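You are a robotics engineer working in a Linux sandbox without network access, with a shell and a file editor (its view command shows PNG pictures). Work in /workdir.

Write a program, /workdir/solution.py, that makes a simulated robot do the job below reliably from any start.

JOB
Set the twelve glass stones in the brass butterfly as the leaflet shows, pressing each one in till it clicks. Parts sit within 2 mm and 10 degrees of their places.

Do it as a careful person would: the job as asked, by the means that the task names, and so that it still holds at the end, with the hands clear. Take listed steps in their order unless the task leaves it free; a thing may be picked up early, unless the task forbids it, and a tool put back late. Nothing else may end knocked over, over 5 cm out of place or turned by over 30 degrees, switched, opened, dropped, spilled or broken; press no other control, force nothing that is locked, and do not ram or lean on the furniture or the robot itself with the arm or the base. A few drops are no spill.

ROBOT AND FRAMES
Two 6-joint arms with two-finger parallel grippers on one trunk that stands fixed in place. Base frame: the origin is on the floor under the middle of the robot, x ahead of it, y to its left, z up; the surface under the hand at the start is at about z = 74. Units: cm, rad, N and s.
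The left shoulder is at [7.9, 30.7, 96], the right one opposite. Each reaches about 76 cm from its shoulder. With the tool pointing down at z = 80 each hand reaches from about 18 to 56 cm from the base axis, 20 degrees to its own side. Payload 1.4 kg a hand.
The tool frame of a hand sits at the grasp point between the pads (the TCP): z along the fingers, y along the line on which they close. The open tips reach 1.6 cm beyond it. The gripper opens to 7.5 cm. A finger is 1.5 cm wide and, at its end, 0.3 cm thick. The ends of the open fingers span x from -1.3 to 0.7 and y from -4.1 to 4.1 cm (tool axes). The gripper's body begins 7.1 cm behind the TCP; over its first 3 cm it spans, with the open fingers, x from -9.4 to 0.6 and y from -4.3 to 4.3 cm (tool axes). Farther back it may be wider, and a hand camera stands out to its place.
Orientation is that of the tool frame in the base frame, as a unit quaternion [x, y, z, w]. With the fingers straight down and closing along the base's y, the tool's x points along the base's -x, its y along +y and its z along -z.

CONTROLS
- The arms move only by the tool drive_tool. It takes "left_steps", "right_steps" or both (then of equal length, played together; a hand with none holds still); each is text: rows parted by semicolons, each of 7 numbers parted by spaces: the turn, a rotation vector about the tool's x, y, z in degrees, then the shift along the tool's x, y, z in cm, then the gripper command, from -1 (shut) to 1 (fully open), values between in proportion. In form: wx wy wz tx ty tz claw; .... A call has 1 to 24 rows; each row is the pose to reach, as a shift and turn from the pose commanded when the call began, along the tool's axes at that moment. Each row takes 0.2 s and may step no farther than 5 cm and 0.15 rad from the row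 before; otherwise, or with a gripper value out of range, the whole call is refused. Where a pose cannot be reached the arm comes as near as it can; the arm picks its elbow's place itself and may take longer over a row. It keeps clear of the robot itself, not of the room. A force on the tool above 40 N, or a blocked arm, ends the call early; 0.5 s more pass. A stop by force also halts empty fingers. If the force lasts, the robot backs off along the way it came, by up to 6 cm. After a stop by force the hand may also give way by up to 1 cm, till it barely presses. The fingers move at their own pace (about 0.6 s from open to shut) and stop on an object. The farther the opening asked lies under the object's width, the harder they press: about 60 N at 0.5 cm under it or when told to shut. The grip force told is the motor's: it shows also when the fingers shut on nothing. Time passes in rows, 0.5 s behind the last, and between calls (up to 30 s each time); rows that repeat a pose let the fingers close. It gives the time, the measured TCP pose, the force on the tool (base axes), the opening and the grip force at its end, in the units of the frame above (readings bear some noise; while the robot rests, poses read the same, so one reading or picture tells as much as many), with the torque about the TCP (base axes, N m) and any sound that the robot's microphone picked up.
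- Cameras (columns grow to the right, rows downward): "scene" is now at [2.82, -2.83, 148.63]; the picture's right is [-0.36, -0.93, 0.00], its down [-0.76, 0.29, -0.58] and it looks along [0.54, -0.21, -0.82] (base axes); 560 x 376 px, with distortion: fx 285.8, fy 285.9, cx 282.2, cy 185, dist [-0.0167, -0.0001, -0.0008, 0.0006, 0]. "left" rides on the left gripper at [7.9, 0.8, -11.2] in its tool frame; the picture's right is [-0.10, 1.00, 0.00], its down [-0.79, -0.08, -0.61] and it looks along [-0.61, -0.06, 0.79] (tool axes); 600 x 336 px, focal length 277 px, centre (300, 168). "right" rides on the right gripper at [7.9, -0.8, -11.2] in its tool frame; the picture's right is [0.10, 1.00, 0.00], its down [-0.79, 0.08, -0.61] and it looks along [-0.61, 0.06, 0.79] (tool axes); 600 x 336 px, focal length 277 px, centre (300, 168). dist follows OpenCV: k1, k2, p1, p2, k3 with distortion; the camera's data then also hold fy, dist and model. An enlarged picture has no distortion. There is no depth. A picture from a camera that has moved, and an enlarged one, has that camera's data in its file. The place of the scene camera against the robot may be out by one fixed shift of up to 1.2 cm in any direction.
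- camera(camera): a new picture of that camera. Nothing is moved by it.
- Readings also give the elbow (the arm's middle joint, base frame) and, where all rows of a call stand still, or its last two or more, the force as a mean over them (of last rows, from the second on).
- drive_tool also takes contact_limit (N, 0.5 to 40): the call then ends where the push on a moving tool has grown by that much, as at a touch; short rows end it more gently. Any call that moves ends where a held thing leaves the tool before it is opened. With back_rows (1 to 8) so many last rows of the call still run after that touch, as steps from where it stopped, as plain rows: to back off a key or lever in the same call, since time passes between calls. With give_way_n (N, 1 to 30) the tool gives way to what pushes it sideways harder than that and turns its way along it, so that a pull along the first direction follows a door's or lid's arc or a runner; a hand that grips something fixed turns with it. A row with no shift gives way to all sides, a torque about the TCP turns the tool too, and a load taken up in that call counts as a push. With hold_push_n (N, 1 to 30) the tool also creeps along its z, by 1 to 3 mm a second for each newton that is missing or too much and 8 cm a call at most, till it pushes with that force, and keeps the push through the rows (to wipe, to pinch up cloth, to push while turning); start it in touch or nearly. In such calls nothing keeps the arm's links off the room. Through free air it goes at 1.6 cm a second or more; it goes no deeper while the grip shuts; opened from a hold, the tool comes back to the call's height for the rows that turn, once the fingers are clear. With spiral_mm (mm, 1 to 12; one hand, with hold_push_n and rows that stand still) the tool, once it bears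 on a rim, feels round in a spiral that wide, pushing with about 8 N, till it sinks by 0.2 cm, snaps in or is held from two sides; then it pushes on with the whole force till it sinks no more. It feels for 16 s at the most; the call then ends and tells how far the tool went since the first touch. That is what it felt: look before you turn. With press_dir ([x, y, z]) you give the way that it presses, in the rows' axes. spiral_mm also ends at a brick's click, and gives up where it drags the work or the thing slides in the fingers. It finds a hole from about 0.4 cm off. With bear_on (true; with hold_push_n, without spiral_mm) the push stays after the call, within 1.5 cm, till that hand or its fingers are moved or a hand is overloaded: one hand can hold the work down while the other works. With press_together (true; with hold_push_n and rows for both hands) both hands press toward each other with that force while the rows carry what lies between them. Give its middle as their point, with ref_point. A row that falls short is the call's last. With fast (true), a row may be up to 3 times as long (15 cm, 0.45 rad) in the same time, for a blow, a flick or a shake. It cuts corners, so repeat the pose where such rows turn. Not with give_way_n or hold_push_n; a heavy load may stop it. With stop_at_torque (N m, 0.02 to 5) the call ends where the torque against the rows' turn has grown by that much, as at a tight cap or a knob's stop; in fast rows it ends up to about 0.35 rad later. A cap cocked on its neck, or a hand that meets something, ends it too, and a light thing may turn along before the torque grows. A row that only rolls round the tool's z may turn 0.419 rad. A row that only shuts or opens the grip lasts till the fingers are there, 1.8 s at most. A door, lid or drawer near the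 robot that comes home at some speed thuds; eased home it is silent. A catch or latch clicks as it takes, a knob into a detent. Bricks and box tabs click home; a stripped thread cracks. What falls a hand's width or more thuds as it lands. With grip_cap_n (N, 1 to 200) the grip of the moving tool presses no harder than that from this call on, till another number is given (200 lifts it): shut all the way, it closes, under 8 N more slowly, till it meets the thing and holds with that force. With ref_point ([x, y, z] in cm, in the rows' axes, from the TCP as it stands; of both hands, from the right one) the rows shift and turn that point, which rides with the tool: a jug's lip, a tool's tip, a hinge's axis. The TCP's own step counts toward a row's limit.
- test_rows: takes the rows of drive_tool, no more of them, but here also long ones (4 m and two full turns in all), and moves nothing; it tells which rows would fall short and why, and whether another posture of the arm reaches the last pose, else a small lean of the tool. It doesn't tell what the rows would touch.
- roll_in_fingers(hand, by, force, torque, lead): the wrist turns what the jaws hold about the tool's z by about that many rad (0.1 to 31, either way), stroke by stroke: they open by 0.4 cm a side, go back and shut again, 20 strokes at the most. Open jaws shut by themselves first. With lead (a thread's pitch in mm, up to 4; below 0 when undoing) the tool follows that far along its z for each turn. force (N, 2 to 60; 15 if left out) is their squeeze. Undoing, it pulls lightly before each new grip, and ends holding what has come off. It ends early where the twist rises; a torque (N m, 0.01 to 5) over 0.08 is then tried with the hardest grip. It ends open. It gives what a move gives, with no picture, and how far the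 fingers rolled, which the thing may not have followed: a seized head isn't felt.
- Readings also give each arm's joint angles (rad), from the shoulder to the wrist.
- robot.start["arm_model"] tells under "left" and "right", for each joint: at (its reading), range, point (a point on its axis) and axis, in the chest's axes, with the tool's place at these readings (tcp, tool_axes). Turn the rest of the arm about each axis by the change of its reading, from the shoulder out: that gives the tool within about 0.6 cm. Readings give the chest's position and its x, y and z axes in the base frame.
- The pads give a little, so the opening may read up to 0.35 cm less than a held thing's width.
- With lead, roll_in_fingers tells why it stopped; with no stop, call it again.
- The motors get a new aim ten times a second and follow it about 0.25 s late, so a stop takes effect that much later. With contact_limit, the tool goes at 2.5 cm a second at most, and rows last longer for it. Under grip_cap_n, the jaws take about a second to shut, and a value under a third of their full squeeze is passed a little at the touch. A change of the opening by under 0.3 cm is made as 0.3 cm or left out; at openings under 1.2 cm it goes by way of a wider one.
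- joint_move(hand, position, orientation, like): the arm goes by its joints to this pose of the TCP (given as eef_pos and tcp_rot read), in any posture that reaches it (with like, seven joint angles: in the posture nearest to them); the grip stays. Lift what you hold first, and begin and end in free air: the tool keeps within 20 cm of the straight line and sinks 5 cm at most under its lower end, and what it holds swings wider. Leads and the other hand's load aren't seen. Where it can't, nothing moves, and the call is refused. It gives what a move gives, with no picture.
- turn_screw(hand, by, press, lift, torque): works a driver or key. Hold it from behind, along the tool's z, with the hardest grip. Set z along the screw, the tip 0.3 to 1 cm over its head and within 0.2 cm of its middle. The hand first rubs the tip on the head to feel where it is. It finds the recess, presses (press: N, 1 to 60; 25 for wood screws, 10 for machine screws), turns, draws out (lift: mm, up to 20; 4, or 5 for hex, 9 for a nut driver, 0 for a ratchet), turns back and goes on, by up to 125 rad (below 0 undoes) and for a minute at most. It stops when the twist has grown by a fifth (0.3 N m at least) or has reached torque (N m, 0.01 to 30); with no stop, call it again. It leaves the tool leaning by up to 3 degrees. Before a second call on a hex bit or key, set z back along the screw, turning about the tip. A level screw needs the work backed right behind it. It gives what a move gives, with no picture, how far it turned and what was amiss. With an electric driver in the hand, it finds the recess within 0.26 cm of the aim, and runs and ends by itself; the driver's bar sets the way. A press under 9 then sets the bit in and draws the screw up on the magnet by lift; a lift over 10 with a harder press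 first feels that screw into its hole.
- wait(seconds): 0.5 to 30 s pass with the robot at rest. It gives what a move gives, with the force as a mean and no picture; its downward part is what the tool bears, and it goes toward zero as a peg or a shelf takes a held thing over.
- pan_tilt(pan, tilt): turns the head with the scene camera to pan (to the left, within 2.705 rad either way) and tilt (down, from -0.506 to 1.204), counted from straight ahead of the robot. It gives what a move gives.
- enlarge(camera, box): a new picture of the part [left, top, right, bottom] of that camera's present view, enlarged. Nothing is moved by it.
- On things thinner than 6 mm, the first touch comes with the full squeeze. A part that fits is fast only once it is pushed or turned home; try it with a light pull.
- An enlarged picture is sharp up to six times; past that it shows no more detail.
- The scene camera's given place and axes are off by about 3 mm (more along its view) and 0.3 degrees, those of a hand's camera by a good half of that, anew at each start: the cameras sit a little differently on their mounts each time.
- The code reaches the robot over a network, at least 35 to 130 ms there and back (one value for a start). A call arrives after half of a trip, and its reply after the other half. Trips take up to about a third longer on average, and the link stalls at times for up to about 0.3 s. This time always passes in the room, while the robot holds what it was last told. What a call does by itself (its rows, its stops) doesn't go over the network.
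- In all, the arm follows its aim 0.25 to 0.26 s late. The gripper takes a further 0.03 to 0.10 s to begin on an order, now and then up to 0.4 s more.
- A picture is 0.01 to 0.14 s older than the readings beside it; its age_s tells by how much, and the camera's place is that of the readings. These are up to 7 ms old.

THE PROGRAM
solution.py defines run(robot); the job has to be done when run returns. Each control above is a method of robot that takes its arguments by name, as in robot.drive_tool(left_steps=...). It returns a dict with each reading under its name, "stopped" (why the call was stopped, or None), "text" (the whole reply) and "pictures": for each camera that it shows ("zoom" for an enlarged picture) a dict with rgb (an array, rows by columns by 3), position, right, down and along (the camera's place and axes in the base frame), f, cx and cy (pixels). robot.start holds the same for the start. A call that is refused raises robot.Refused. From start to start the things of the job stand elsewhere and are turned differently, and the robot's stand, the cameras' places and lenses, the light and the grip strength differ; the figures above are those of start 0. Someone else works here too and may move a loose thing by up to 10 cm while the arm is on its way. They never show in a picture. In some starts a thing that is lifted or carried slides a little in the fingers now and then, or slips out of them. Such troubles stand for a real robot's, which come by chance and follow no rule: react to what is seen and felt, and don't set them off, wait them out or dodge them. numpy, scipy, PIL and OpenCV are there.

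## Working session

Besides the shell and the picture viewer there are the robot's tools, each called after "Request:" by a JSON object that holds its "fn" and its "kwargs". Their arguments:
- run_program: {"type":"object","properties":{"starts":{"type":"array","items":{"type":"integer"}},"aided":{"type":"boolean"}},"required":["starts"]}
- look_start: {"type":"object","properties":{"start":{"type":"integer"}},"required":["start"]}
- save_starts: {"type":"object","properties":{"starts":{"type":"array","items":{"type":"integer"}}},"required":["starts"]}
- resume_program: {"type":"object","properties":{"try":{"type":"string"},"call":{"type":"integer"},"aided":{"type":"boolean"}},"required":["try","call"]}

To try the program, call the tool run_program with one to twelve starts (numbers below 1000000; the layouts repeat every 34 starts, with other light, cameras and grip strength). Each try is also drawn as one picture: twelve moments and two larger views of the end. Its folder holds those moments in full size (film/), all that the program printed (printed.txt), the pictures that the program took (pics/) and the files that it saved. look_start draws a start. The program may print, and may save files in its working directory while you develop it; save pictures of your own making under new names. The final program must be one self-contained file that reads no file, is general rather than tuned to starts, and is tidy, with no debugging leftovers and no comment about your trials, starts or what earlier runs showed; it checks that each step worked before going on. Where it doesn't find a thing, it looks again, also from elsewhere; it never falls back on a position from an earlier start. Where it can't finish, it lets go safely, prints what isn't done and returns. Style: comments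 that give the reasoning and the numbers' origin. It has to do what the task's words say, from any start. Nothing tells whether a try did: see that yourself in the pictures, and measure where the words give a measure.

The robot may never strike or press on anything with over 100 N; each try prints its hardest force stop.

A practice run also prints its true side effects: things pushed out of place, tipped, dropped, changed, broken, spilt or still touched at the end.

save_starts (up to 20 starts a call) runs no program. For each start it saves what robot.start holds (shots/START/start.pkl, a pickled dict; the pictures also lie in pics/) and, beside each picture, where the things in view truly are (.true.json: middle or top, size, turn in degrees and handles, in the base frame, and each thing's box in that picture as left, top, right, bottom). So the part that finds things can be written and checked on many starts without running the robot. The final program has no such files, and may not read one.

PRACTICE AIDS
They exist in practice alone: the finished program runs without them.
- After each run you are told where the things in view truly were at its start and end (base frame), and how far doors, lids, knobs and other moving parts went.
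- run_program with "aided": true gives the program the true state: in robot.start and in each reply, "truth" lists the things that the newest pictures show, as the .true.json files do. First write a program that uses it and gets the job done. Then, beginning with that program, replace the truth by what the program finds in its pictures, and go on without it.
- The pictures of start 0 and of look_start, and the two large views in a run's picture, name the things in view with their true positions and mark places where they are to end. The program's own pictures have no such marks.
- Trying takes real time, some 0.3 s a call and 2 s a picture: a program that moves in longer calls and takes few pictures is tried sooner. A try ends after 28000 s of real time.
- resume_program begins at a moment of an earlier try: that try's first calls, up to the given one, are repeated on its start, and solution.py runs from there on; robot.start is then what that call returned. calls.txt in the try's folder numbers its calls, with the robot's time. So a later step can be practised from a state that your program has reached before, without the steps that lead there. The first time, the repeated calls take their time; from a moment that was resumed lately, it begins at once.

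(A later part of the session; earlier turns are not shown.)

Request:
{"fn": "resume_program", "kwargs": {"try": "033_start119", "call": 603, "aided": true}}

```text
start 119: the program ran to its end; ended at 1000 s after 17 calls; force stops 0; side effects: fly stone11 is still touched; picture: runs/044_start119/film.png
truly, at the start (base frame, cm): brass butterfly middle [55.9, -7.1, 74.3], turned -95.0 degrees; oval purple stone middle [35.0, -34.6, 74.7], turned -155.0 degrees; long black stone middle [53.3, -14.7, 75.0], turned 139.0 degrees; large round blue stone middle [52.9, 12.8, 74.7], turned 160.0 degrees; large round blue stone middle [60.2, -27.3, 74.7], turned 10.0 degrees; square pink stone middle [46.9, -11.5, 75.0], turned -30.0 degrees; square pink stone middle [40.3, -6.7, 75.5], turned -16.0 degrees; medium round red stone middle [45.9, -7.8, 74.9], turned 37.0 degrees; medium round red stone middle [27.4, -3.3, 74.7], turned -168.0 degrees; six-sided green stone middle [42.4, -2.6, 74.7], turned -147.0 degrees; six-sided green stone middle [56.7, -5.2, 75.0], turned 161.0 degrees; small round white stone middle [27.2, -10.7, 74.7], turned -100.0 degrees; small round white stone middle [36.5, -4.3, 75.5], turned -77.0 degrees; brass candle holder middle [38.7, 22.5, 75.6], turned -90.0 degrees; daisy figure middle [44.7, 22.5, 77.1], turned -90.0 degrees; brass candle holder middle [38.7, 27.8, 75.6], turned -90.0 degrees
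truly, at the end (base frame, cm): brass butterfly middle [48.7, -7.5, 75.4], turned -87.0 degrees; oval purple stone middle [50.9, -7.4, 75.9], turned -87.0 degrees; long black stone middle [46.0, -7.7, 76.4], turned 92.0 degrees; large round blue stone middle [51.7, -2.2, 75.7], turned 138.0 degrees; large round blue stone middle [52.2, -12.6, 75.9], turned 26.0 degrees; square pink stone middle [55.3, -16.6, 75.7], turned -88.0 degrees; square pink stone middle [54.5, 2.0, 75.3], turned 1.0 degrees; medium round red stone middle [50.7, 1.9, 75.7], turned -44.0 degrees; medium round red stone middle [51.6, -16.7, 76.1], turned 69.0 degrees; six-sided green stone middle [45.4, -12.1, 76.6], turned -88.0 degrees; six-sided green stone middle [45.0, -3.3, 76.5], turned 152.0 degrees; small round white stone middle [42.4, -14.6, 77.0], turned 143.0 degrees; small round white stone middle [41.8, -1.0, 76.7], turned -89.0 degrees; beige bead board middle [34.0, -8.1, 74.4], turned -88.0 degrees; brass candle holder middle [38.7, 38.4, 75.6], turned -90.0 degrees; butterfly leaflet middle [79.2, -9.8, 87.3], turned -87.0 degrees
start 76.83 Fz 16.5 snap None [(74.3, 0), (75.0, 1)]
wait 76.84 Fz 15.7 None None [(74.3, 0), (75.0, 1)]
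up 0 76.99 Fz 8.0 None None [(74.3, 0), (75.0, 1)]
up 1 77.07 Fz 4.0 None None [(74.3, 0), (75.0, 1)]
up 2 77.11 Fz -0.5 None None [(74.3, 0), (75.0, 1)]
up 3 77.28 Fz -3.5 None None [(74.4, 0), (75.1, 1)]
up 4 77.72 Fz -6.2 None None [(74.6, 2), (75.6, 3)]
up 5 78.31 Fz -6.5 None None [(74.9, 4), (76.1, 4)]
up 6 79.14 Fz -9.3 None None [(75.4, 6), (77.0, 6)]
```

```bash
cd /workdir; ls; wc -l src/*.py; cat src/40_arm.py
```

```text
dev
fin.sh
mk.sh
mont.py
pics
runs
shots
solution.py
src
start0
v
   138 src/10_shapes.py
   209 src/20_views.py
   204 src/30_stones.py
    30 src/35_fingers.py
   184 src/36_chart.py
   290 src/40_arm.py
   250 src/50_bench.py
   652 src/60_job.py
  1957 total


# ---------------------------------------------------------------- an arm

def hand_turn(heading, lean):
    """Fingers down, leaning out along heading (the camera's side goes down), closing across it."""
    return rot(Z * heading) @ rot(-Y * lean) @ np.diag([-1., 1, -1])


def between(a, b, share):
    return Pose(a.R @ rot(share * rotvec(a.R.T @ b.R)), a.p + share * (b.p - a.p))


def eased(count):
    """Shares of a move, row by row, that slow down towards its end."""
    return np.sin(np.arange(1, count + 1) / count * np.pi / 2)


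class Trouble(Exception):
    """A step has not gone as planned, so things have to be looked at afresh."""


class Arm:
    """One arm, planned in its joints, because its errors, softness and friction all lie there.

    The joints are: base, shoulder, elbow, and the wrist's pitch, yaw and roll. q is their reading and aim
    their last command; nominal(q) is the pose that the robot reads, tool(q) the pose in the world.
    """

    # From the robot's arm_model: the links' lengths, the forearm's crook and the TCP from the wrist's middle,
    UPPER, FORE, CROOK, WRIST, HAND = 26.41, 25.22, .24, 7.39, np.array([4.4, 0, 16.64])
    # and the joints' ranges less a little, with the elbow kept from snapping through straight.
    LOW = np.array([-2.55, -1.5, .3, -1.5, -1.5, -2.02])
    HIGH = np.array([2.55, 2.02, 3.0, 1.5, 1.5, 2.02])
    # Measured on the arm: each joint's stiffness (N cm per rad), and how far friction keeps it behind its aim.
    SPRING = np.array([8000, 8000, 8000, 1000, 1000, 1000])
    SLACK = np.array([.0042, .014, .008, .007, .0065, .009])
    # Joints that bear no weight do not stick and jump; they creep after every small change of their aim.
    SIDEWAYS = np.array([1, 0, 0, 0, 1, 1], bool)
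    # The right hand as balls (middle, radius), fitted with the body to what test_rows allows: good to ROOM cm.
    BALLS = np.array([(8.8, -.9, -12.1, 2.9), (-3.9, 0, -14.8, 5)]
                     + [(x, side * y, z, radius) for side in (-1, 1)
                        for x, y, z, radius in ((-.3, 1.6, .2, 2.9), (-7.8, 1.9, -6.3, 4.1), (-.3, 3, -4.8, 2.9))])
    ROOM = .6

    def __init__(self, robot, side):
        self.robot, self.side, self.sign = robot, side, 1 if side == 'right' else -1
        self.base = np.array([6, -30 * self.sign, 96])   # on the first joint's axis, 2 cm behind the shoulder
        # What calibration finds: the errors of the joints' readings, of the base's place and of the camera's.
        self.offsets, self.shift, self.mount = np.zeros(6), np.zeros(3), Pose()
        self.calibrated = self.parked = self.clicked = self.lost = False
        self.read(robot.start)
        self.aim, self.opening = self.q.copy(), 7.5
        self.lens = View(robot.start['pictures'][side])
        self.camera = self.nominal(self.q).inv @ self.lens.pose

    # -- kinematics

    def nominal(self, q):
        out = np.array([np.cos(q[0]), np.sin(q[0]), 0])
        across = np.array([-out[1], out[0], 0])
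        upper, fore, wrist = (np.sin(t) * out + np.cos(t) * Z
                              for t in (q[1], q[1] + q[2] - self.CROOK, q[1:4].sum()))
        z = np.cos(q[4]) * wrist + np.sin(q[4]) * across
        x = np.cross(across, wrist)
        x = np.cos(q[5]) * x + np.sin(q[5]) * np.cross(z, x)
        R = np.stack([x, np.cross(z, x), z], 1)
        return Pose(R, self.base + 2 * out + self.UPPER * upper + self.FORE * fore + self.WRIST * wrist + R @ self.HAND)

    def tool(self, q):
        return self.nominal(q + self.offsets).moved(self.shift)

    @property
    def pose(self):
        return self.tool(self.q)

    def solve(self, pose):
        """The joints for this tool pose, and by how much (rad) they stay inside their limits."""
        x, _, z = pose.R.T
        centre = pose.p - self.shift - pose.R @ self.HAND - self.base
        azimuth = np.arctan2(centre[1], centre[0])
        out = np.array([np.cos(azimuth), np.sin(azimuth), 0])
        across = np.array([-out[1], out[0], 0])
        wrist = unit(z - (z @ across) * across)
        reach = centre - self.WRIST * wrist - 2 * out
        cosine = (reach @ reach - self.UPPER ** 2 - self.FORE ** 2) / (2 * self.UPPER * self.FORE)
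        bend = np.arccos(np.clip(cosine, -1, 1))
        shoulder = (np.arctan2(reach @ out, reach[2])
                    - np.arctan2(self.FORE * np.sin(bend), self.UPPER + self.FORE * np.cos(bend)))
        pitch = np.arctan2(wrist @ out, wrist[2]) % (2 * np.pi) - shoulder - bend - self.CROOK
        level = np.cross(across, wrist)
        q = np.array([azimuth, shoulder, bend + self.CROOK, pitch, np.arcsin(np.clip(z @ across, -1, 1)),
                      np.arctan2(x @ np.cross(z, level), x @ level)]) - self.offsets
        margin = min(np.min(q - self.LOW), np.min(self.HIGH - q)) - max(0, cosine - 1)
        return np.clip(q, self.LOW, self.HIGH), margin

    def effort(self, pose):
        """How awkward this tool pose is: 0 at ease, about 3 at the arm's limits, infinity beyond them.

        An elbow bent by less than 0.6 rad neither follows its aim nor gives way along the arm.
        A lean of 15 degrees gives the camera a good view and still lets the hand press straight down.
        """
        q, margin = self.solve(pose)
        if margin < .06 or q[2] < .6:
            return np.inf
        room, lean = self.body_room(q), -np.arcsin(pose.R[2, 0])
        return (2.5 * ramp(q[2], 1.1, .6) ** 2 + ramp(margin, .3, .06) + .15 * q[5] ** 2 + 1.5 * (lean - 15 * DEG) ** 2
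                + (np.inf if room < self.ROOM else 3 * ramp(room, 2.5, self.ROOM) ** 2))

    def body_room(self, q):
        """How far the hand stays from the robot: the beam across its front, the panel under it, three columns."""
        x, y, z = self.nominal(q)(self.BALLS[:, :3] * [1, self.sign, 1]).T
        boxes = np.array([[x - 14.9, np.abs(y) - 42.3, np.abs(z - 82.3) - 2.7], [x - 12.1, np.abs(y) - 42.3, z - 85]])
        boxes = np.linalg.norm(np.maximum(boxes, 0), axis=1) + np.minimum(boxes.max(1), 0)
        columns = [np.hypot(x - 2.5, y - middle) - 7.5 for middle in (-30, 0, 30)]
        return (np.r_[boxes, columns] - self.BALLS[:, 3]).min()

    def off_body(self, pose):
        """The pose, moved forward as far as the robot's body asks."""
        for _ in range(12):
            lack = self.ROOM - self.body_room(self.solve(pose)[0])
            if lack <= 0:
                break
            pose = pose.moved(X * (lack + .2))
        return pose

    def jacobian(self, q, point):
        """Turn and shift (rows) of a point of the tool for a unit turn of each joint (columns)."""
        pose = self.tool(q)
        near = [self.tool(q + 1e-4 * e) for e in np.eye(6)]
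        return np.array([np.r_[rotvec(p.R @ pose.R.T), p(point) - pose(point)] for p in near]).T / 1e-4

    # -- moving

    def read(self, reply):
        j = reply[self.side + '_joint angles']   # the third is fixed, and the left arm mirrors the right
        q = np.array([self.sign * j[0], j[1], j[3], j[4], self.sign * (np.pi / 2 - j[5]), self.sign * j[6]])
        # The tool's position is read more finely than the joints, so it trims them.
        miss = np.array(reply[self.side + '_eef_pos']) - self.nominal(q).p
        self.q = q + np.linalg.lstsq(self.jacobian(q, np.zeros(3))[3:], miss, rcond=.1)[0]
        self.width, self.reply = reply[self.side + '_grip_width'], reply
        self.clicked |= any(sound in str(reply.get('heard')) for sound in ('snap', 'click'))

    def rows(self, aims):
        """These aims as drive_tool's text, which counts from the last command."""
        start = self.nominal(self.aim).inv
        steps = [start @ self.nominal(aim) for aim in aims]
        return {self.side + '_steps': ';'.join(
            ' '.join(f'{v:.4f}' for v in (*rotvec(step.R) / DEG, *step.p, self.opening / 3.75 - 1)) for step in steps)}

    def allows(self, path):
        """Whether the robot, which knows its own body best, would go along these postures."""
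        picked = np.linspace(0, len(path) - 1, min(len(path), 24)).round().astype(int)
        return 'fall short' not in self.robot.test_rows(**self.rows([path[i] for i in picked]))['text']

    def drive(self, aims, opening=None):
        """Play joint aims, one a row; steps too long for a row are divided."""
        self.opening = self.opening if opening is None else float(np.clip(opening, 0, 7.5))
        if self.lost:
            self.regain()
        rows, last = [], self.aim
        for aim in aims:
            a, b = self.nominal(last), self.nominal(aim)
            # A row may step 5 cm and 0.15 rad; four fifths of that are used.
            count = int(max(norm(b.p - a.p) / 4, angle(a, b) / .12, np.abs(aim - last).max() / .15)) + 1
            rows += [last + (aim - last) * (i + 1) / count for i in range(count)]
            last = aim
        for first in range(0, len(rows), 24):
            self.read(self.robot.drive_tool(**self.rows(rows[first:first + 24])))
            self.aim = rows[first:first + 24][-1]
            if self.reply['stopped'] or 'hand out of reach' in self.reply['text']:
                self.aim, self.lost = self.q.copy(), True
                raise Trouble(self.reply['stopped'] or 'the hand fell short of its way')

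    def regain(self):
        """Rows count from the robot's last command, which a stop changes; a move to where the tool stands fixes it."""
        here, self.aim = self.nominal(self.q), self.q.copy()
        try:
            self.read(self.robot.joint_move(hand=self.side, position=here.p.tolist(),
                                            orientation=Rotation.from_matrix(here.R).as_quat().tolist(),
                                            like=self.reply[self.side + '_joint angles']))
            self.lost = False
        except self.robot.Refused:
            pass   # too near the robot's body: it is tried again before the next move

    def follow(self, path, opening=None):
        """Go along joint postures; each joint is aimed ahead by what its friction holds back.

        The way a joint goes is taken over the last four rows, so that an eased ending does not drop its lead.
        """
        path = np.array([self.q, *path])
        ahead = self.SLACK * np.tanh((path[1:] - path[np.maximum(np.arange(len(path) - 1) - 3, 0)]) / .002)
        lead = self.aim - self.q
        for row, change in zip(ahead, np.diff(path, axis=0)):
            lead = np.clip(lead + change, -self.SLACK, self.SLACK)
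            row[self.SIDEWAYS] = lead[self.SIDEWAYS]
        self.drive(path[1:] + ahead, opening)

    def line(self, goal, step=1.5, opening=None):
        """Go straight to goal at about step cm a row."""
        start = self.pose
        count = int(np.pi / 2 * max(norm(goal.p - start.p) / step, angle(start, goal) / .07)) + 2
        self.follow([self.solve(self.off_body(between(start, goal, share)))[0] for share in eased(count)], opening)

    def route(self, goal, height):
        """Postures from above the present place to above goal, with the TCP at this height or more."""
        start, end = (self.solve(self.off_body(pose.moved(Z * max(0, height - pose.p[2]))))[0]
                      for pose in (self.pose, goal))
        path = []
        for share in eased(int(np.abs(end - start).max() / .07) + 2):
            q = start + share * (end - start)
            for _ in range(3):
                q[1] -= max(0, height - self.tool(q).p[2]) / 50   # the shoulder lifts the hand some 50 cm a rad
            path.append(q if self.body_room(q) > self.ROOM else self.solve(self.off_body(self.tool(q)))[0])
        return path

    def travel(self, goal, height, opening=None):
        """Up to this height, across and down."""
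        path = self.route(goal, height)
        if self.pose.p[2] < height - .5:
            self.line(self.pose.moved(Z * (height - self.pose.p[2])), 2)
        self.follow(path, opening)
        if goal.p[2] < height:
            self.line(goal, 1.5)

    def settle(self, goal, point=TIP, within=(.15, .05, .07), tries=6):
        """Bring the tool's point to its place in goal: within so many cm (radial, across, up).

        The heading has to be right within half a degree, which is 0.015 cm at the long stone's end.
        """
        last, nearest = np.zeros(6), np.inf
        for attempt in itertools.count():
            pose = self.pose
            error = np.r_[rotvec(goal.R @ pose.R.T), goal(point) - pose(point)]
            axes = rot(Z * self.q[0]).T
            bad = np.abs(axes @ error[3:]) > within
            nearest = min(nearest, norm(error[3:]))
            good = not (bad.any() or abs(error[2]) > .008 or norm(error[:2]) > .03)
            if good or attempt >= tries + 2 * (norm(error[3:]) > .4):   # two more tries make up for a jump
                break
            # Elbow and wrist pitch jump by millimetres when they break free, so they rest while the
            # radial error is small; the other four joints creep finely.
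            free = np.ones(6) if bad[0] or norm(error[:2]) > .03 else np.array([1, 1, 0, 0, 1, 1])
            weigh = np.diag([3, 3, 10, 1 if free.all() else 0, 1, 1]) @ np.kron(np.eye(2), axes)
            J = weigh @ self.jacobian(self.q, point) * free
            change = np.linalg.solve(J.T @ J + np.diag([.5, .5, 5, 5, 5, .5]), J.T @ weigh @ error)
            # A joint that is to go on keeps the lead that it has needed; one that turns back starts a little short.
            way = np.sign(change) * (np.abs(change) > .0004)
            lead = np.where(way * last > 0, way * np.clip(way * (self.aim - self.q), .7 * self.SLACK, 2.5 * self.SLACK),
                            way * .85 * self.SLACK)
            creep = np.clip(self.aim - self.q + change, -2.5 * self.SLACK, 2.5 * self.SLACK)
            self.ease_to(self.q + change + np.where(self.SIDEWAYS, creep, lead))
            last = way
        note('   settled', attempt, axes @ error[3:], 'yaw %.1f' % (error[2] / DEG))
        if nearest > .8:   # far more than friction explains: the hand is caught, or the command unknown
            self.lost = True
            raise Trouble('the hand does not get to its place')

    def pushing(self, goal, force, point):
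        """The aim at which the joint springs hold the tool at goal while its point exerts force (N)."""
        q = self.solve(goal)[0]
        return q + self.jacobian(q, point)[3:].T @ force / self.SPRING

    def ease_to(self, aim):
        self.drive([self.aim + (aim - self.aim) * share for share in eased(4)])

    def grip(self, opening):
        self.drive([self.aim] * 2, opening)   # such rows last till the fingers are there

    # -- looking

    def look(self, point=None, half=None):
        """A hand picture, whole or so many cm to each side of point, placed in the world."""
        box = zoom_box(self.lens, self.pose @ self.mount @ self.camera, point, half)
        view = View(self.robot.enlarge(camera=self.side, box=box)['pictures']['zoom'])
        view.pose = self.pose @ self.mount @ self.nominal(self.q).inv @ view.pose
        return view


def zoom_box(lens, pose, point, half):
    """The part of a camera's picture, in its own proportions, that shows half cm round point.

    It is never less than a sixth, since greater enlargement shows no more.
    """
    if point is None:
        return [0, 0, *map(int, lens.size)]
    lens.pose = pose
    reach = lens.size / 2 * np.clip(half * lens.scale(point) / (lens.size[1] / 2), 1 / 6, 1)
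    middle = np.clip(lens.project(point), reach, lens.size - reach)
    return [int(round(v)) for v in (*(middle - reach), *(middle + reach))]
```

```bash
cd /workdir; cat src/60_job.py
```

```text
# ---------------------------------------------------------------- taking and putting down stones

GIRDLE = Z * .56          # the middle of a stone's upright sides
LEANS = np.arange(-36, 53, 4) * DEG   # beyond these the gripper's body or its camera meets the table
PLAY = 1.1                # how much wider than a stone the fingers are opened
SURE = .17                # a misread stone gets a certainty of up to 0.13, a rightly read one mostly 0.2 to 0.5
# Plans are ranked by costs on one scale: 1 is a slight drawback, 4 the work of putting a stone down again.


def grip_pose(lean, height):
    """The tool closing along y, its pads centred over the origin and their lowest point at this height.

    The part of a pad that gets down to the stone moves along the finger's end as the hand leans.
    """
    R = hand_turn(0, lean)
    middle = np.array([np.interp(lean / DEG, [-35, -20, 0, 45], [-.9, -.55, .05, .6]), 0, TIP[2]])
    lowest = min((R @ TIP)[2], (R @ (TIP - 1.2 * X))[2])
    return Pose(R, [-(R @ middle)[0], 0, height - lowest])


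def tilt_of(R):
    return np.arccos(np.clip(R[2, 2], -1, 1)) / DEG


def unrest(shape, held, lean):
    """The work left when a stone is let go at this lean: none upright, one turn on its side, two on its crown.

    Up to about 40 degrees its weight lies over its foot, so that it drops upright.
    """
    R = hand_turn(0, lean) @ held.R
    height = -((shape.corners - MIDDLE) @ R[2]).min()
    return (np.interp(tilt_of(R), [0, 15, 28, 45, 90, 102, 125, 180], [0, .3, 2, 8, 10, 12, 18, 20])
            + 2 * height + 1.5 * (lean - 15 * DEG) ** 2)


class Hands(Bench):
    """Taking a stone in the way that leaves the least work, and putting it down."""

    def __init__(self, robot):
        super().__init__(robot)
        self.load = None                # (arm, stone, its pose in the tool's frame) while one is held
        self.reserved = np.zeros(CELLS.shape[:2], np.uint8)   # ground on which nothing may be put down
        self.chosen, self.failures = None, []   # the tool pose being tried, and those that led to trouble

    def distance(self, arm, point):
        return norm((point - arm.base)[:2])

    def bearing(self, arm, point):
        return np.arctan2(point[1] - arm.base[1], point[0] - arm.base[0])

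    def arm_for(self, point):
        """The right arm, unless the point is beyond its upright reach of 56 cm and nearer to the left."""
        right, left = self.arms
        return right if self.distance(right, point) < max(56, self.distance(left, point) + 2) else left

    def first_allowed(self, arm, options):
        """Of options (cost, tool pose, ...) the cheapest that the robot agrees to go to."""
        def cost(option):   # what has gone wrong once is not simply repeated
            return option[0] + 2 * sum(norm(option[1].p - old.p) < 2.5 and angle(option[1], old) < .5
                                       for old in self.failures)

        for option in sorted((option for option in options if option[0] < np.inf), key=cost)[:40]:
            if self.can_go(arm, option[1]):
                self.chosen = option[1]
                return option
        return None

    # -- looking at a stone

    def hover(self, arm, stone, views):
        """Bring the camera to 16 cm from the stone, on another side than in views; False if there is no way."""
        relief, fingers, options = self.relief(stone), hand_points(5, 5), []
        for turn, lean, height in itertools.product(np.arange(-105, 106, 15) * DEG, LEANS[::2], (3.5, 6)):
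            R = hand_turn(self.bearing(arm, stone.middle) + turn, lean)
            pose = Pose(R, stone.middle + Z * height - R @ (TIP + Z - X))
            sameness = sum(ramp(norm(pose(arm.camera.p) - view.pose.p), 12, 0) for view in views)
            options.append((arm.effort(pose) + relief.cost(pose.moved(-Z), fingers) + height / 3 + 5 * sameness, pose))
        option = self.first_allowed(arm, options)
        if option:
            self.go(arm, option[1], 5)
        return option is not None

    def identify(self, stone, view):
        """The certainty and pose of a loose stone; one that is already set must not pass for it."""
        certainty, pose = stone.shape.identify(view, stone.middle, 1.5)
        return -1 if any(norm(pose.p - self.seat(bezel)) < 1 for bezel in self.done) else certainty, pose

    def study(self, arm, stone):
        """The stone's pose, from up to four sides if the first leave doubt; None if this arm gets no view.

        Bare ground gets a certainty of about -0.3; the more views there have been, the more is asked of the best.
        """
        views, best = [], (-1, None)
        while best[0] < SURE and len(views) < 4 and self.hover(arm, stone, views):
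            views.append(arm.look(stone.middle, 3.2))
            best = max(best, self.identify(stone, views[-1]), key=lambda reading: reading[0])
            if best[0] < (-.2, -.05, 0, .03)[len(views) - 1]:
                self.misses.append(stone.middle)
                raise Trouble(f'the {stone.shape.kind} stone is not where it was seen')
        return best[1]

    def see_held(self, arm, shape, held, view, benefit):
        """The stone's pose in the fingers and its score; it differs from held only for so much benefit."""
        view = copy.copy(view)
        view.pose = arm.mount @ arm.camera
        shown = np.abs(held(shape.points)[:, 1]) < arm.width / 2 - .08   # the pads hide the rest
        fits = [shape.fit(view, held, (), None, shown)]
        fits.append(shape.fit(view, held, (.3, .2, .12, .08, .06, .06), firm(.05, .3), shown))
        # Between the pads it can have slid along them and turned about the line on which they close.
        chance, slid = np.random.default_rng(0), []
        for _ in range(40):
            pose = held.turned(Y * chance.normal(0, .22), held(MIDDLE)).moved(chance.normal(0, [.25, .02, .25]))
            slid.append(shape.fit(view, pose, (.25, .15, .1, .07, .06), firm([.04, .1, .04], [.3, .05, .3]), shown))
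        ranks = [fits[0][1] + benefit, fits[1][1]] + [score - .2 for _, score in slid]
        return (fits + slid)[np.argmax(ranks)]

    # -- planning

    def seating(self, arm, shape, held, places, relief):
        """The cost of setting a stone that is held like this, and the best of its places on the butterfly."""
        width = shape.width(held.R[1])
        fingers, best = hand_points(width, width + PLAY), (np.inf, None)
        if held.inv(fingers)[:, 2].min() < RIM + .08:   # the fingers would land on the rim first
            return best
        for place in places:
            pose = self.fly @ place @ held.inv
            cost = 1.5 * arm.effort(pose)
            if cost < best[0]:
                best = min(best, (cost + relief.cost(pose.moved(.15 * Z), fingers), place), key=lambda way: way[0])
        return best

    def places(self, bezel):
        """All poses that a stone may have in this bezel."""
        kind, seat = BEZELS[bezel]
        return [twin.moved(seat) for twin in self.shapes[kind].twins]

    def grasps(self, arm, stone, pose, bezel):
        """All ways to take the stone, as (cost, tool pose, opening, stone in the tool), with the work they leave."""
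        shape, relief = stone.shape, self.relief(stone)
        error = relief.error(pose(np.r_[shape.points, shape.corners]))
        tilt, leaves, options = tilt_of(pose.R), {}, []
        axes = [(side, 0) for side in shape.sides] + [(Z, 1), (-Z, 1)]
        if len(shape.plan) < 16:   # an angular stone may offer only its corners, which hold less well
            axes += [(corner, 3) for corner in unit(lifted(shape.plan, 0))]
        for axis, penalty in axes:
            closing = pose.R @ axis
            if abs(closing[2]) > np.sin(32 * DEG):   # the pads would slide off such faces
                continue
            # The fingers close level and turn the stone's faces square to them.
            level = unit(closing * [1, 1, 0])
            squared = pose.turned(np.cross(closing, level) * 1.03, pose(GIRDLE))
            up = Z if 55 < tilt < 125 or axis[2] else squared.R[:, 2] * np.sign(squared.R[2, 2])
            up = unit(up - (up @ level) * level)
            frame = Pose(np.stack([np.cross(level, up), level, up], 1), pose(MIDDLE if axis[2] else GIRDLE))
            width = shape.width(axis)
            opening = max(width, 2 * np.abs((pose(shape.corners) - frame.p) @ level).max()) + PLAY
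            fingers = hand_points(width, opening)
            # Taken by its ends, the long stone turns more easily in the pads, and the oval can shoot out like a pip.
            penalty += 25 * closing[2] ** 2 + {'black': .5, 'purple': 3.5}.get(shape.kind, 0) * (width > 2)
            slant = np.arcsin(frame.R[2, 0])
            # An upright stone is taken high enough to clear the rim; others are taken round their middle.
            for lean, shallow in itertools.product(LEANS, (0, .17)):
                tool = frame @ grip_pose(lean - slant, shallow - .35 * (tilt > 55))
                cost = penalty + 6 * shallow + arm.effort(tool)
                if cost < np.inf:
                    cost += relief.cost(tool.moved(-error * Z), fingers)
                if cost < np.inf:
                    held = tool.inv @ squared
                    key = tuple(np.round(np.r_[held.R[:, 2], held(MIDDLE), width], 2))
                    if key not in leaves:
                        leaves[key] = 4 + 2 * stone.moves + min(unrest(shape, held, other) for other in LEANS)
                        if bezel is not None:
                            setting = self.seating(arm, shape, held, self.places(bezel), relief)[0]
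                            leaves[key] = min(leaves[key], setting)
                    options.append((cost + leaves[key], tool, opening, held))
        return options

    def resting_places(self, arm, stone, then):
        """Free spots on the table or the board, within easy reach of this arm and of the arm then.

        Best is 40 cm from the arm, 32 cm or more out from the robot's front, with 5 cm free all round.
        """
        taken = paint(self.reserved.copy(), self.outline(self.fly), 1)
        for other in self.loose:
            if other is not stone:
                paint(taken, other.middle[:2] + polygon(16, 1, 1) * other.shape.radius, 1)
        spots = []
        for ground, height in ((self.chart.table & ~self.chart.board, 0), (self.chart.board, BOARD)):
            room = cv2.distanceTransform(np.pad(ground & ~taken, 1), cv2.DIST_L2, 5)[1:-1, 1:-1] / FINE
            grid = np.s_[::2 * FINE, ::2 * FINE]
            for place, free in zip(CELLS[grid][room[grid] > 2.5], room[grid][room[grid] > 2.5]):
                spot = np.r_[place, self.level + height]
                cost = (abs(self.distance(arm, spot) - 40) / 6 + max(0, self.distance(then, spot) - 48) / 2
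                        + max(0, 32 - spot[0]) / 4 + max(0, 5 - free) + norm(spot - arm.pose.p) / 30)
                spots.append((cost, spot))
        chosen = []
        for cost, spot in sorted(spots, key=lambda spot: spot[0]):
            if len(chosen) < 12 and all(norm(spot - other) > 3.5 for _, other in chosen):
                chosen.append((cost, spot))
        return chosen

    # -- acting

    def pick(self, arm, stone, bezel):
        """Take the stone; False if this arm has no way to."""
        shape = stone.shape
        self.take_up(arm)
        pose = self.study(arm, stone)
        if pose is None:
            return False
        for _ in range(3):
            stone.middle = pose(MIDDLE)
            option = self.first_allowed(arm, self.grasps(arm, stone, pose, bezel))
            if not option:
                return False
            _, tool, opening, held = option
            note('  grasp cost %.1f lean %.0f q' % (option[0], -np.arcsin(tool.R[2, 0]) / DEG), arm.solve(tool)[0], 'width %.1f' % shape.width(held.R[1]))
            # A second look from just above the grasp leaves little to the arm's errors.
            rise = pose(shape.corners)[:, 2].max() + .8 - tool([TIP, TIP - 1.2 * X])[:, 2].min()
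            above = arm.off_body(tool.moved(Z * rise))
            self.go(arm, above, opening)
            arm.settle(above, within=(.3, .15, .3), tries=2)
            view = arm.look(stone.middle, 3.2)
            again, score = shape.refit(view, pose)
            note('  again', again(MIDDLE) - pose(MIDDLE), 'tilt %.0f score %.2f colour %.2f' % (tilt_of(again.R), score, shape.colour(view, again)))
            if score > .6 and angle(again, pose) < 12 * DEG:
                break
            # Either the stone has been moved, or this view is a poor one: seen flat, a facet mirrors the table.
            certainty, fresh = self.identify(stone, view)
            if certainty < SURE:
                if score < .4 and shape.colour(view, again, lenient=True) < .25:
                    raise Trouble(f'the {shape.kind} stone is no longer where it was seen')
                again = again if score > .4 and angle(again, pose) < 12 * DEG else pose
                break
            again = min((fresh @ twin for twin in shape.twins), key=lambda twin: angle(twin, pose))
            if angle(again, pose) < 12 * DEG:
                break
            pose = fresh
        else:
            raise Trouble(f'the views of the {shape.kind} stone disagree')
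        if len(shape.twins) < 16:   # a round stone's heading matters too little to follow it
            tool = tool.turned(Z * rotvec(again.R @ pose.R.T)[2], pose(GIRDLE))
        # Distance comes only from apparent size, so along the line of sight the two views have equal say.
        shift, ray = again(GIRDLE) - pose(GIRDLE), unit(pose(GIRDLE) - view.pose.p)
        tool = tool.moved(shift - (shift @ ray) * ray / 2 + stone.low * Z)
        arm.line(tool, .4)
        arm.settle(arm.off_body(tool))
        held = arm.pose.inv @ tool @ held
        held.p[1] -= held(MIDDLE)[1]   # the closing fingers centre it
        arm.grip(0)
        note('  width %.2f' % arm.width, arm.pose(TIP) - tool(TIP))
        # The pads give, so the opening reads up to 0.35 cm less than the stone's width.
        if not -.45 < arm.width - shape.width(held.R[1]) < .2:
            raise Trouble(f'the fingers did not take the {shape.kind} stone squarely')
        self.load, stone.taken = (arm, stone, held), tool
        arm.line(arm.pose.moved(Z * 2.5))
        self.check_load(arm.look((arm.pose @ held)(MIDDLE), 3), -1)
        stone.low = np.clip(stone.low + .8 * tool.R[2] @ (self.load[2](MIDDLE) - held(MIDDLE)), -.2, .4)
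        return True

    def check_load(self, view, benefit):
        """Make sure that the stone is still held, and see where it now sits in the fingers."""
        arm, stone, held = self.load
        if arm.width < 1:   # the narrowest stone is 1.3 cm wide
            raise Trouble(f'the {stone.shape.kind} stone has slipped out')
        seen, score = self.see_held(arm, stone.shape, held, view, benefit)
        note('  held', rel(held, seen), 'score %.2f' % score)
< truncated lines 270-388 >
...tone into its bezel as one does by hand: one corner first, against the wall, then flat.

        The bezel leaves 0.05 cm of play and the arm errs by up to 0.15. Tilted by 0.2 rad and held back by
        0.25 cm, the corner surely lands inside; the forces are low enough not to drag the butterfly far.
        True if the stone has gone in.
        """
        arm, stone, held = self.load
        shape, relief = stone.shape, self.relief(stone)
        normals = side_normals(shape.plan)
        outward = unit(normals + np.roll(normals, 1, 0))
        slope, drift = .15 if shape.kind == 'black' else .2, 0 * Z   # the long stone rises enough with less

        def at(tilt, back, up):
            """The tool's pose with the stone tilted and held back by these shares, and its corner so high."""
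            tilted = seat.turned(np.cross(Z, way) * slope * tilt, seat(corner))
            return tilted.moved(Z * up - way * doubt * back + drift * tilt) @ held.inv

        # Drawing the stone towards the shoulder works best; other ways are for want of room, or after failures.
        for turn in np.roll([180, 160, 200, 270, 180, 90, 0], -self.attempts[bezel]) * DEG:
            k = np.argmax(lifted(outward, 0) @ seat.R.T @ rot(Z * (arm.q[0] + turn)) @ X)
            way, corner = seat.R @ np.r_[outward[k], 0], np.r_[shape.plan[k], 0]
            # The flatter the camera's view, the greater the doubt along it.
            doubt = .25 + .2 * ramp(abs(way @ (seat @ held.inv @ arm.camera).R[:, 2]), .75, .95)
            if arm.effort(at(1, 1, .4)) + relief.cost(at(1, 1, .6), hand_points(arm.width, arm.width)) < 6:
                break
        else:
            slope = 0
        note('   lead %.0f slope %.2f doubt %.2f' % ((np.arctan2(way[1], way[0]) - arm.q[0]) / DEG % 360, slope, doubt))
        # Tilting moves the wrist by 4 cm, over which the arm's error can change by 1 cm: hence another sight.
        arm.line(at(1, 1, 1.1), .4)
        drift = self.sight(arm, bezel, [arm.look(), arm.look(seat.p, 4)])(BEZELS[bezel][1]) - seat.p
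        note('   drift', drift)
        arm.line(at(1, 1, RIM + .15), .3)
        arm.settle(at(1, 1, RIM + .15), held(corner), (.12, .06, .12), 4)
        # 1.5 N against each of the corner's walls overcome the stone's and the wrist's friction.
        push = way * (2 if self.attempts[bezel] else 1.5) / (outward[k] @ normals[k])
        # Down past the rim, onto the floor, into the corner, a wriggle to seat it there, and then flat.
        path = [(at(1, 1, up), 0 * Z) for up in (RIM + .1, RIM, RIM - .1)]
        path += [(at(1, 1, .15), -force * Z) for force in (.7, 1.4)]
        path += [(at(1, 1 - share, .15), share * push - 1.5 * Z) for share in (.3, .6, 1)]
        path += [(at(1, 0, .15), rot(Z * turn * DEG) @ push - 1.5 * Z) for turn in (30, 60, 30, -30, -60, -30, 0)]
        path += [(at(1 - share, 0, .15 * (1 - share)), (1 - share / 3) * push - 1.5 * (1 + share) * Z)
                 for share in (.2, .4, .6, .8, 1, 1)]
        path += [(at(0, 0, 0), -3 * Z)] * 2
        arm.follow([arm.pushing(pose, force, held.p) for pose, force in path])
        self.attempts[bezel] += 1
        note('   worked', arm.pose(held.p) - seat.p)
        # Till it is pressed it stands 0.1 cm high in the bezel, 0.4 on the rim and 1.5 on another stone.
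        height = (arm.pose(held.p) - seat.p)[2]
        if height > 1.05:
            raise Trouble(f'something lies in the bezel of the {shape.kind} stone')
        return height < .3

    def press(self, arm, tool, point, attempts):
        """Press ever harder till the stone clicks: push fits take up to 25 N, and the robot stops at 40.

        A stone that withstands 22 N most likely sits on the rim, so more is used only after two fresh starts.
        """
        for force in (10, 16, 22, 27, 31)[:3 + (attempts - 1) // 2]:
            if not arm.clicked and norm(arm.reply[arm.side + '_force']) < 32:
                aim = arm.pushing(tool, -force * Z, point)
                arm.ease_to(aim + arm.SLACK * np.tanh((aim - arm.q) / .02))
                note('   press', force, arm.clicked, arm.reply[arm.side + '_force'], arm.pose(point) - tool(point))
        arm.ease_to(arm.q)

    def thumb(self, arm, bezel):
        """From just above a stone in its bezel, press on its crown; shut fingertips cannot land on the rim."""
        arm.grip(0)
        fly, R = self.sight(arm, bezel, [arm.look(), arm.look(self.seat(bezel), 4)]), arm.pose.R
        tip = min((TIP, TIP - 1.2 * X), key=lambda corner: R[2] @ corner)
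        tool = Pose(R, fly(BEZELS[bezel][1] + Z * TALL) - R @ tip)
        arm.line(tool.moved(.4 * Z), .4)
        arm.settle(tool.moved(.4 * Z), tip)
        arm.follow([arm.pushing(tool.moved(Z * up), -force * Z, tip)
                    for up, force in ((.2, 0), (0, 1), (0, 2), (0, 3), (0, 3))])
        note('  THUMB', arm.pose(tip) - tool(tip))
        self.press(arm, tool, tip, self.attempts[bezel])

    def set_stone(self, bezel):
        """One step towards a stone in this bezel; True once it is there."""
        if bezel in self.done or not self.bring_near():
            return bezel in self.done
        kind, seat = BEZELS[bezel][0], self.seat(bezel)
        if not any(stone.shape.kind == kind for stone in self.loose):
            self.search(kind)
        stone = min((stone for stone in self.loose if stone.shape.kind == kind), default=None,
                    key=lambda stone: norm(stone.middle - seat) - 100 * stone.moves)
        if not stone:
            self.misses.clear()
            raise Trouble(f'no {kind} stone is to be seen')
        # Other stones must leave 1.8 cm for the fingers, and more if that was not enough.
        for other in self.loose:
            if other is not stone and norm((other.middle - seat)[:2]) < (
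                    other.shape.radius + stone.shape.radius + 1.8 + 2 * max(0, stone.moves - 1)):
                note(' clearing', other.shape.kind)
                self.move(other)
                return False
        self.move(stone, bezel)
        return bezel in self.done

    # -- moving the butterfly

    def span(self, fly):
        """How far the farthest empty bezel lies from the arm that is nearer to it."""
        seats = fly([seat for bezel, (_, seat) in enumerate(BEZELS) if bezel not in self.done])
        return np.min([norm((seats - arm.base)[:, :2]) for arm in self.arms], 0).max()

    def sweep(self, target):
        """The ground that the butterfly passes over on its way to target."""
        swept = np.zeros_like(self.reserved)
        for share in np.linspace(0, 1, 8):
            paint(swept, self.outline(between(self.fly, target, share)), 1)
        return swept

    def in_the_way(self, target):
        """The loose stones that it would push along; those that lie on it ride with it."""
        new = self.sweep(target) & ~cv2.dilate(self.sweep(self.fly), disc(.4))
        room = cv2.distanceTransform(1 - new, cv2.DIST_L2, 5) / FINE
        return [stone for stone in self.loose if read_chart(room, stone.middle) < stone.shape.radius + .6]

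    def bring_near(self):
        """Draw a far butterfly nearer: beyond 60 cm the hand has to lean by over 30 degrees to get there.

        True if it may stay where it is. The more often this has been tried, the more it takes to try again.
        """
        enough = 60.5 + 1.5 * self.drags
        if self.span(self.fly) < enough:
            return True
        blocked = cv2.dilate(self.chart.board | self.chart.things | 1 - self.chart.top, disc(.8))
        options = [(self.span(self.fly), self.fly)]
        for x, y, turn in itertools.product(np.arange(-14, 1), np.arange(-12, 13), (-15, 0, 15)):
            target = self.fly.turned(Z * turn * DEG, self.fly.p).moved([x, y, 0])
            cost = max(56, self.span(target)) + .15 * np.hypot(x, y) + .02 * abs(turn)
            way = (self.outline(between(self.fly, target, share)) for share in (1, .7, .4))
            if cost < options[0][0] and not any(read_chart(blocked, outline).any() for outline in way):
                options.append((cost, target))
        options = sorted(options, key=lambda option: option[0])[:60]
        _, target = min(options, key=lambda option: option[0] + .3 * len(self.in_the_way(option[1])))
        note('span %.1f -> %.1f' % (self.span(self.fly), self.span(target)), target.p - self.fly.p, 'turn %.0f' % (rotvec(target.R @ self.fly.R.T)[2] / DEG), [s.shape.kind for s in self.in_the_way(target)])
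        if self.span(self.fly) < self.span(target) + 2:   # too little gain for the trouble
            return True
        self.reserved, self.drags = self.sweep(target), self.drags + 1
        try:
            for stone in self.in_the_way(target):
                self.move(stone)
        finally:
            self.reserved[:] = 0
        self.home = self.home or self.fly
        self.drag(target)
        return False

    def put_back(self):
        """A butterfly that was drawn nearer ends where it lay, well within the 5 cm and 30 degrees allowed."""
        note('off home', self.home and self.fly.p - self.home.p)
        if self.home is None or (norm(self.fly.p - self.home.p) < 3.5 and angle(self.fly, self.home) < 20 * DEG):
            return True
        self.drag(self.home)
        return False

    def drag(self, target):
        """Slide the butterfly to target, holding it by the outer walls of a bezel."""
        relief, options = self.relief(), []
        for arm, (bezel, (kind, seat)) in itertools.product(self.arms, enumerate(BEZELS)):
            for side, lean in itertools.product(self.shapes[kind].sides, np.array([10, 20, 30]) * DEG):
                grip = Pose(np.stack([np.cross(side, Z), side, Z], 1), seat) @ grip_pose(lean, 0)
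                width = self.shapes[kind].width(side) + 2 * (GAP + WALL)
                # A wide bezel near the middle holds the butterfly best against turning; an empty one is safest.
                cost = (arm.effort(self.fly @ grip) + arm.effort(target @ grip) + norm(seat) / 10 - width / 3
                        + 2 * (kind == 'purple') + 2 * (bezel in self.done) + (arm is not self.arms[0]))
                if cost < np.inf:
                    cost += relief.cost((self.fly @ grip).moved(.2 * Z), hand_points(width + .8, width + PLAY)) / 2
                options.append((cost, arm, bezel, grip, width))
        cost, arm, bezel, grip, width = min(options, key=lambda option: option[0])
        note(' drag by', BEZELS[bezel][0], arm.side, 'cost %.1f' % cost)
        if cost == np.inf:
            raise Trouble('no bezel can be taken hold of')
        self.take_up(arm)
        self.go(arm, (self.fly @ grip).moved(2.2 * Z), width + PLAY)
        tool = self.sight(arm, bezel, [arm.look(), arm.look(self.seat(bezel), 4)]) @ grip
        arm.line(tool.moved(.5 * Z), .4)
        arm.settle(tool.moved(.5 * Z))
        # The wall is only 0.3 cm high, so the fingertips bear lightly on the plate while they close.
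        arm.follow([arm.pushing(tool.moved(Z * up), -force * Z, TIP)
                    for up, force in ((.3, 0), (.1, 0), (0, 1), (0, 2), (0, 2))])
        arm.grip(width - .5)
        note('  width %.2f of %.2f' % (arm.width, width))
        if abs(arm.width - width) < .35:
            goal = (target @ grip).moved(Z * (tool.p[2] - (target @ grip).p[2]))
            count = int(max(norm(goal.p - tool.p) / .3, angle(goal, tool) / .02)) + 2   # 1.5 cm a second
            force = -1.5 * Z
            arm.follow([arm.pushing(between(tool, goal, share), force, TIP) for share in np.linspace(0, 1, count)])
            # The soft joints trail by 0.7 cm a newton, and the brass takes some 5 N to slide.
            for _ in range(5):
                lag = (goal.p - arm.pose.p) * [1, 1, 0]
                note('  lag', lag, force)
                if norm(lag) > .8:
                    force = force + unit(lag) * min(1.5, norm(lag))
                    arm.ease_to(arm.pushing(goal, force, TIP))
        self.release(arm)
        self.survey()   # this shows how far it has got; the caller drags again if need be
        if bezel in self.done:   # the fingers may have pulled at the stone in it
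            self.go(arm, (self.fly @ grip).moved(3 * Z))
            self.thumb(arm, bezel)
            self.release(arm)
            self.park(arm)

    # -- the whole

    def let_go(self):
        """After trouble: put down what is held, and lift the hands off whatever they touch."""
        if self.load and self.load[0].width > 1:
            self.put_down()
        self.load = None
        for arm in self.arms:
            if arm.pose.p[2] < self.level + 5:
                self.release(arm)

    def persist(self, step, patience):
        """Repeat step till it says that it is done, looking afresh after each of so many troubles."""
        troubles = 0
        for _ in range(patience + 10):   # ten are for stones that are turned over or moved out of the way
            try:
                self.chosen = None
                if self.stale:
                    self.let_go()
                    self.survey()
                    self.stale = False
                if step():
                    return True
            except (Trouble, self.robot.Refused) as trouble:
                print(f'Looking afresh: {trouble}.')
                self.stale, troubles, self.troubles = True, troubles + 1, self.troubles + 1
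                self.failures += [self.chosen] if self.chosen else []
                if troubles == patience:
                    break
                if troubles == 4:   # so many in a row may lie with what the arms have learnt
                    for arm in self.arms:
                        arm.calibrated = False
        return False

    def review(self):
        """Clear the hands away and look over the table; False if the butterfly cannot be seen."""
        self.stale = True
        return self.persist(lambda: True, 3)

    def run(self):
        if not self.review():
            print('Not done: the butterfly was not found, so no stone is set.')
            return
        for _ in range(2):   # the second round is for what the look after the first finds amiss
            for bezel in range(len(BEZELS)):
                note('== bezel', bezel, BEZELS[bezel][0])
                if bezel not in self.done and self.troubles < 40:   # beyond that, going on only risks harm
                    self.persist(functools.partial(self.set_stone, bezel), 8)
            if not self.review() or len(self.done) == len(BEZELS):
                break
        if not self.persist(self.put_back, 4):
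            print('Not done: the butterfly is not back in its place.')
            self.review()
        missing = [kind for bezel, (kind, _) in enumerate(BEZELS) if bezel not in self.done]
        print(f'Not done: stones not set: {", ".join(missing)}.' if missing else 'All twelve stones are set.')


def run(robot):
    Job(robot).run()
```

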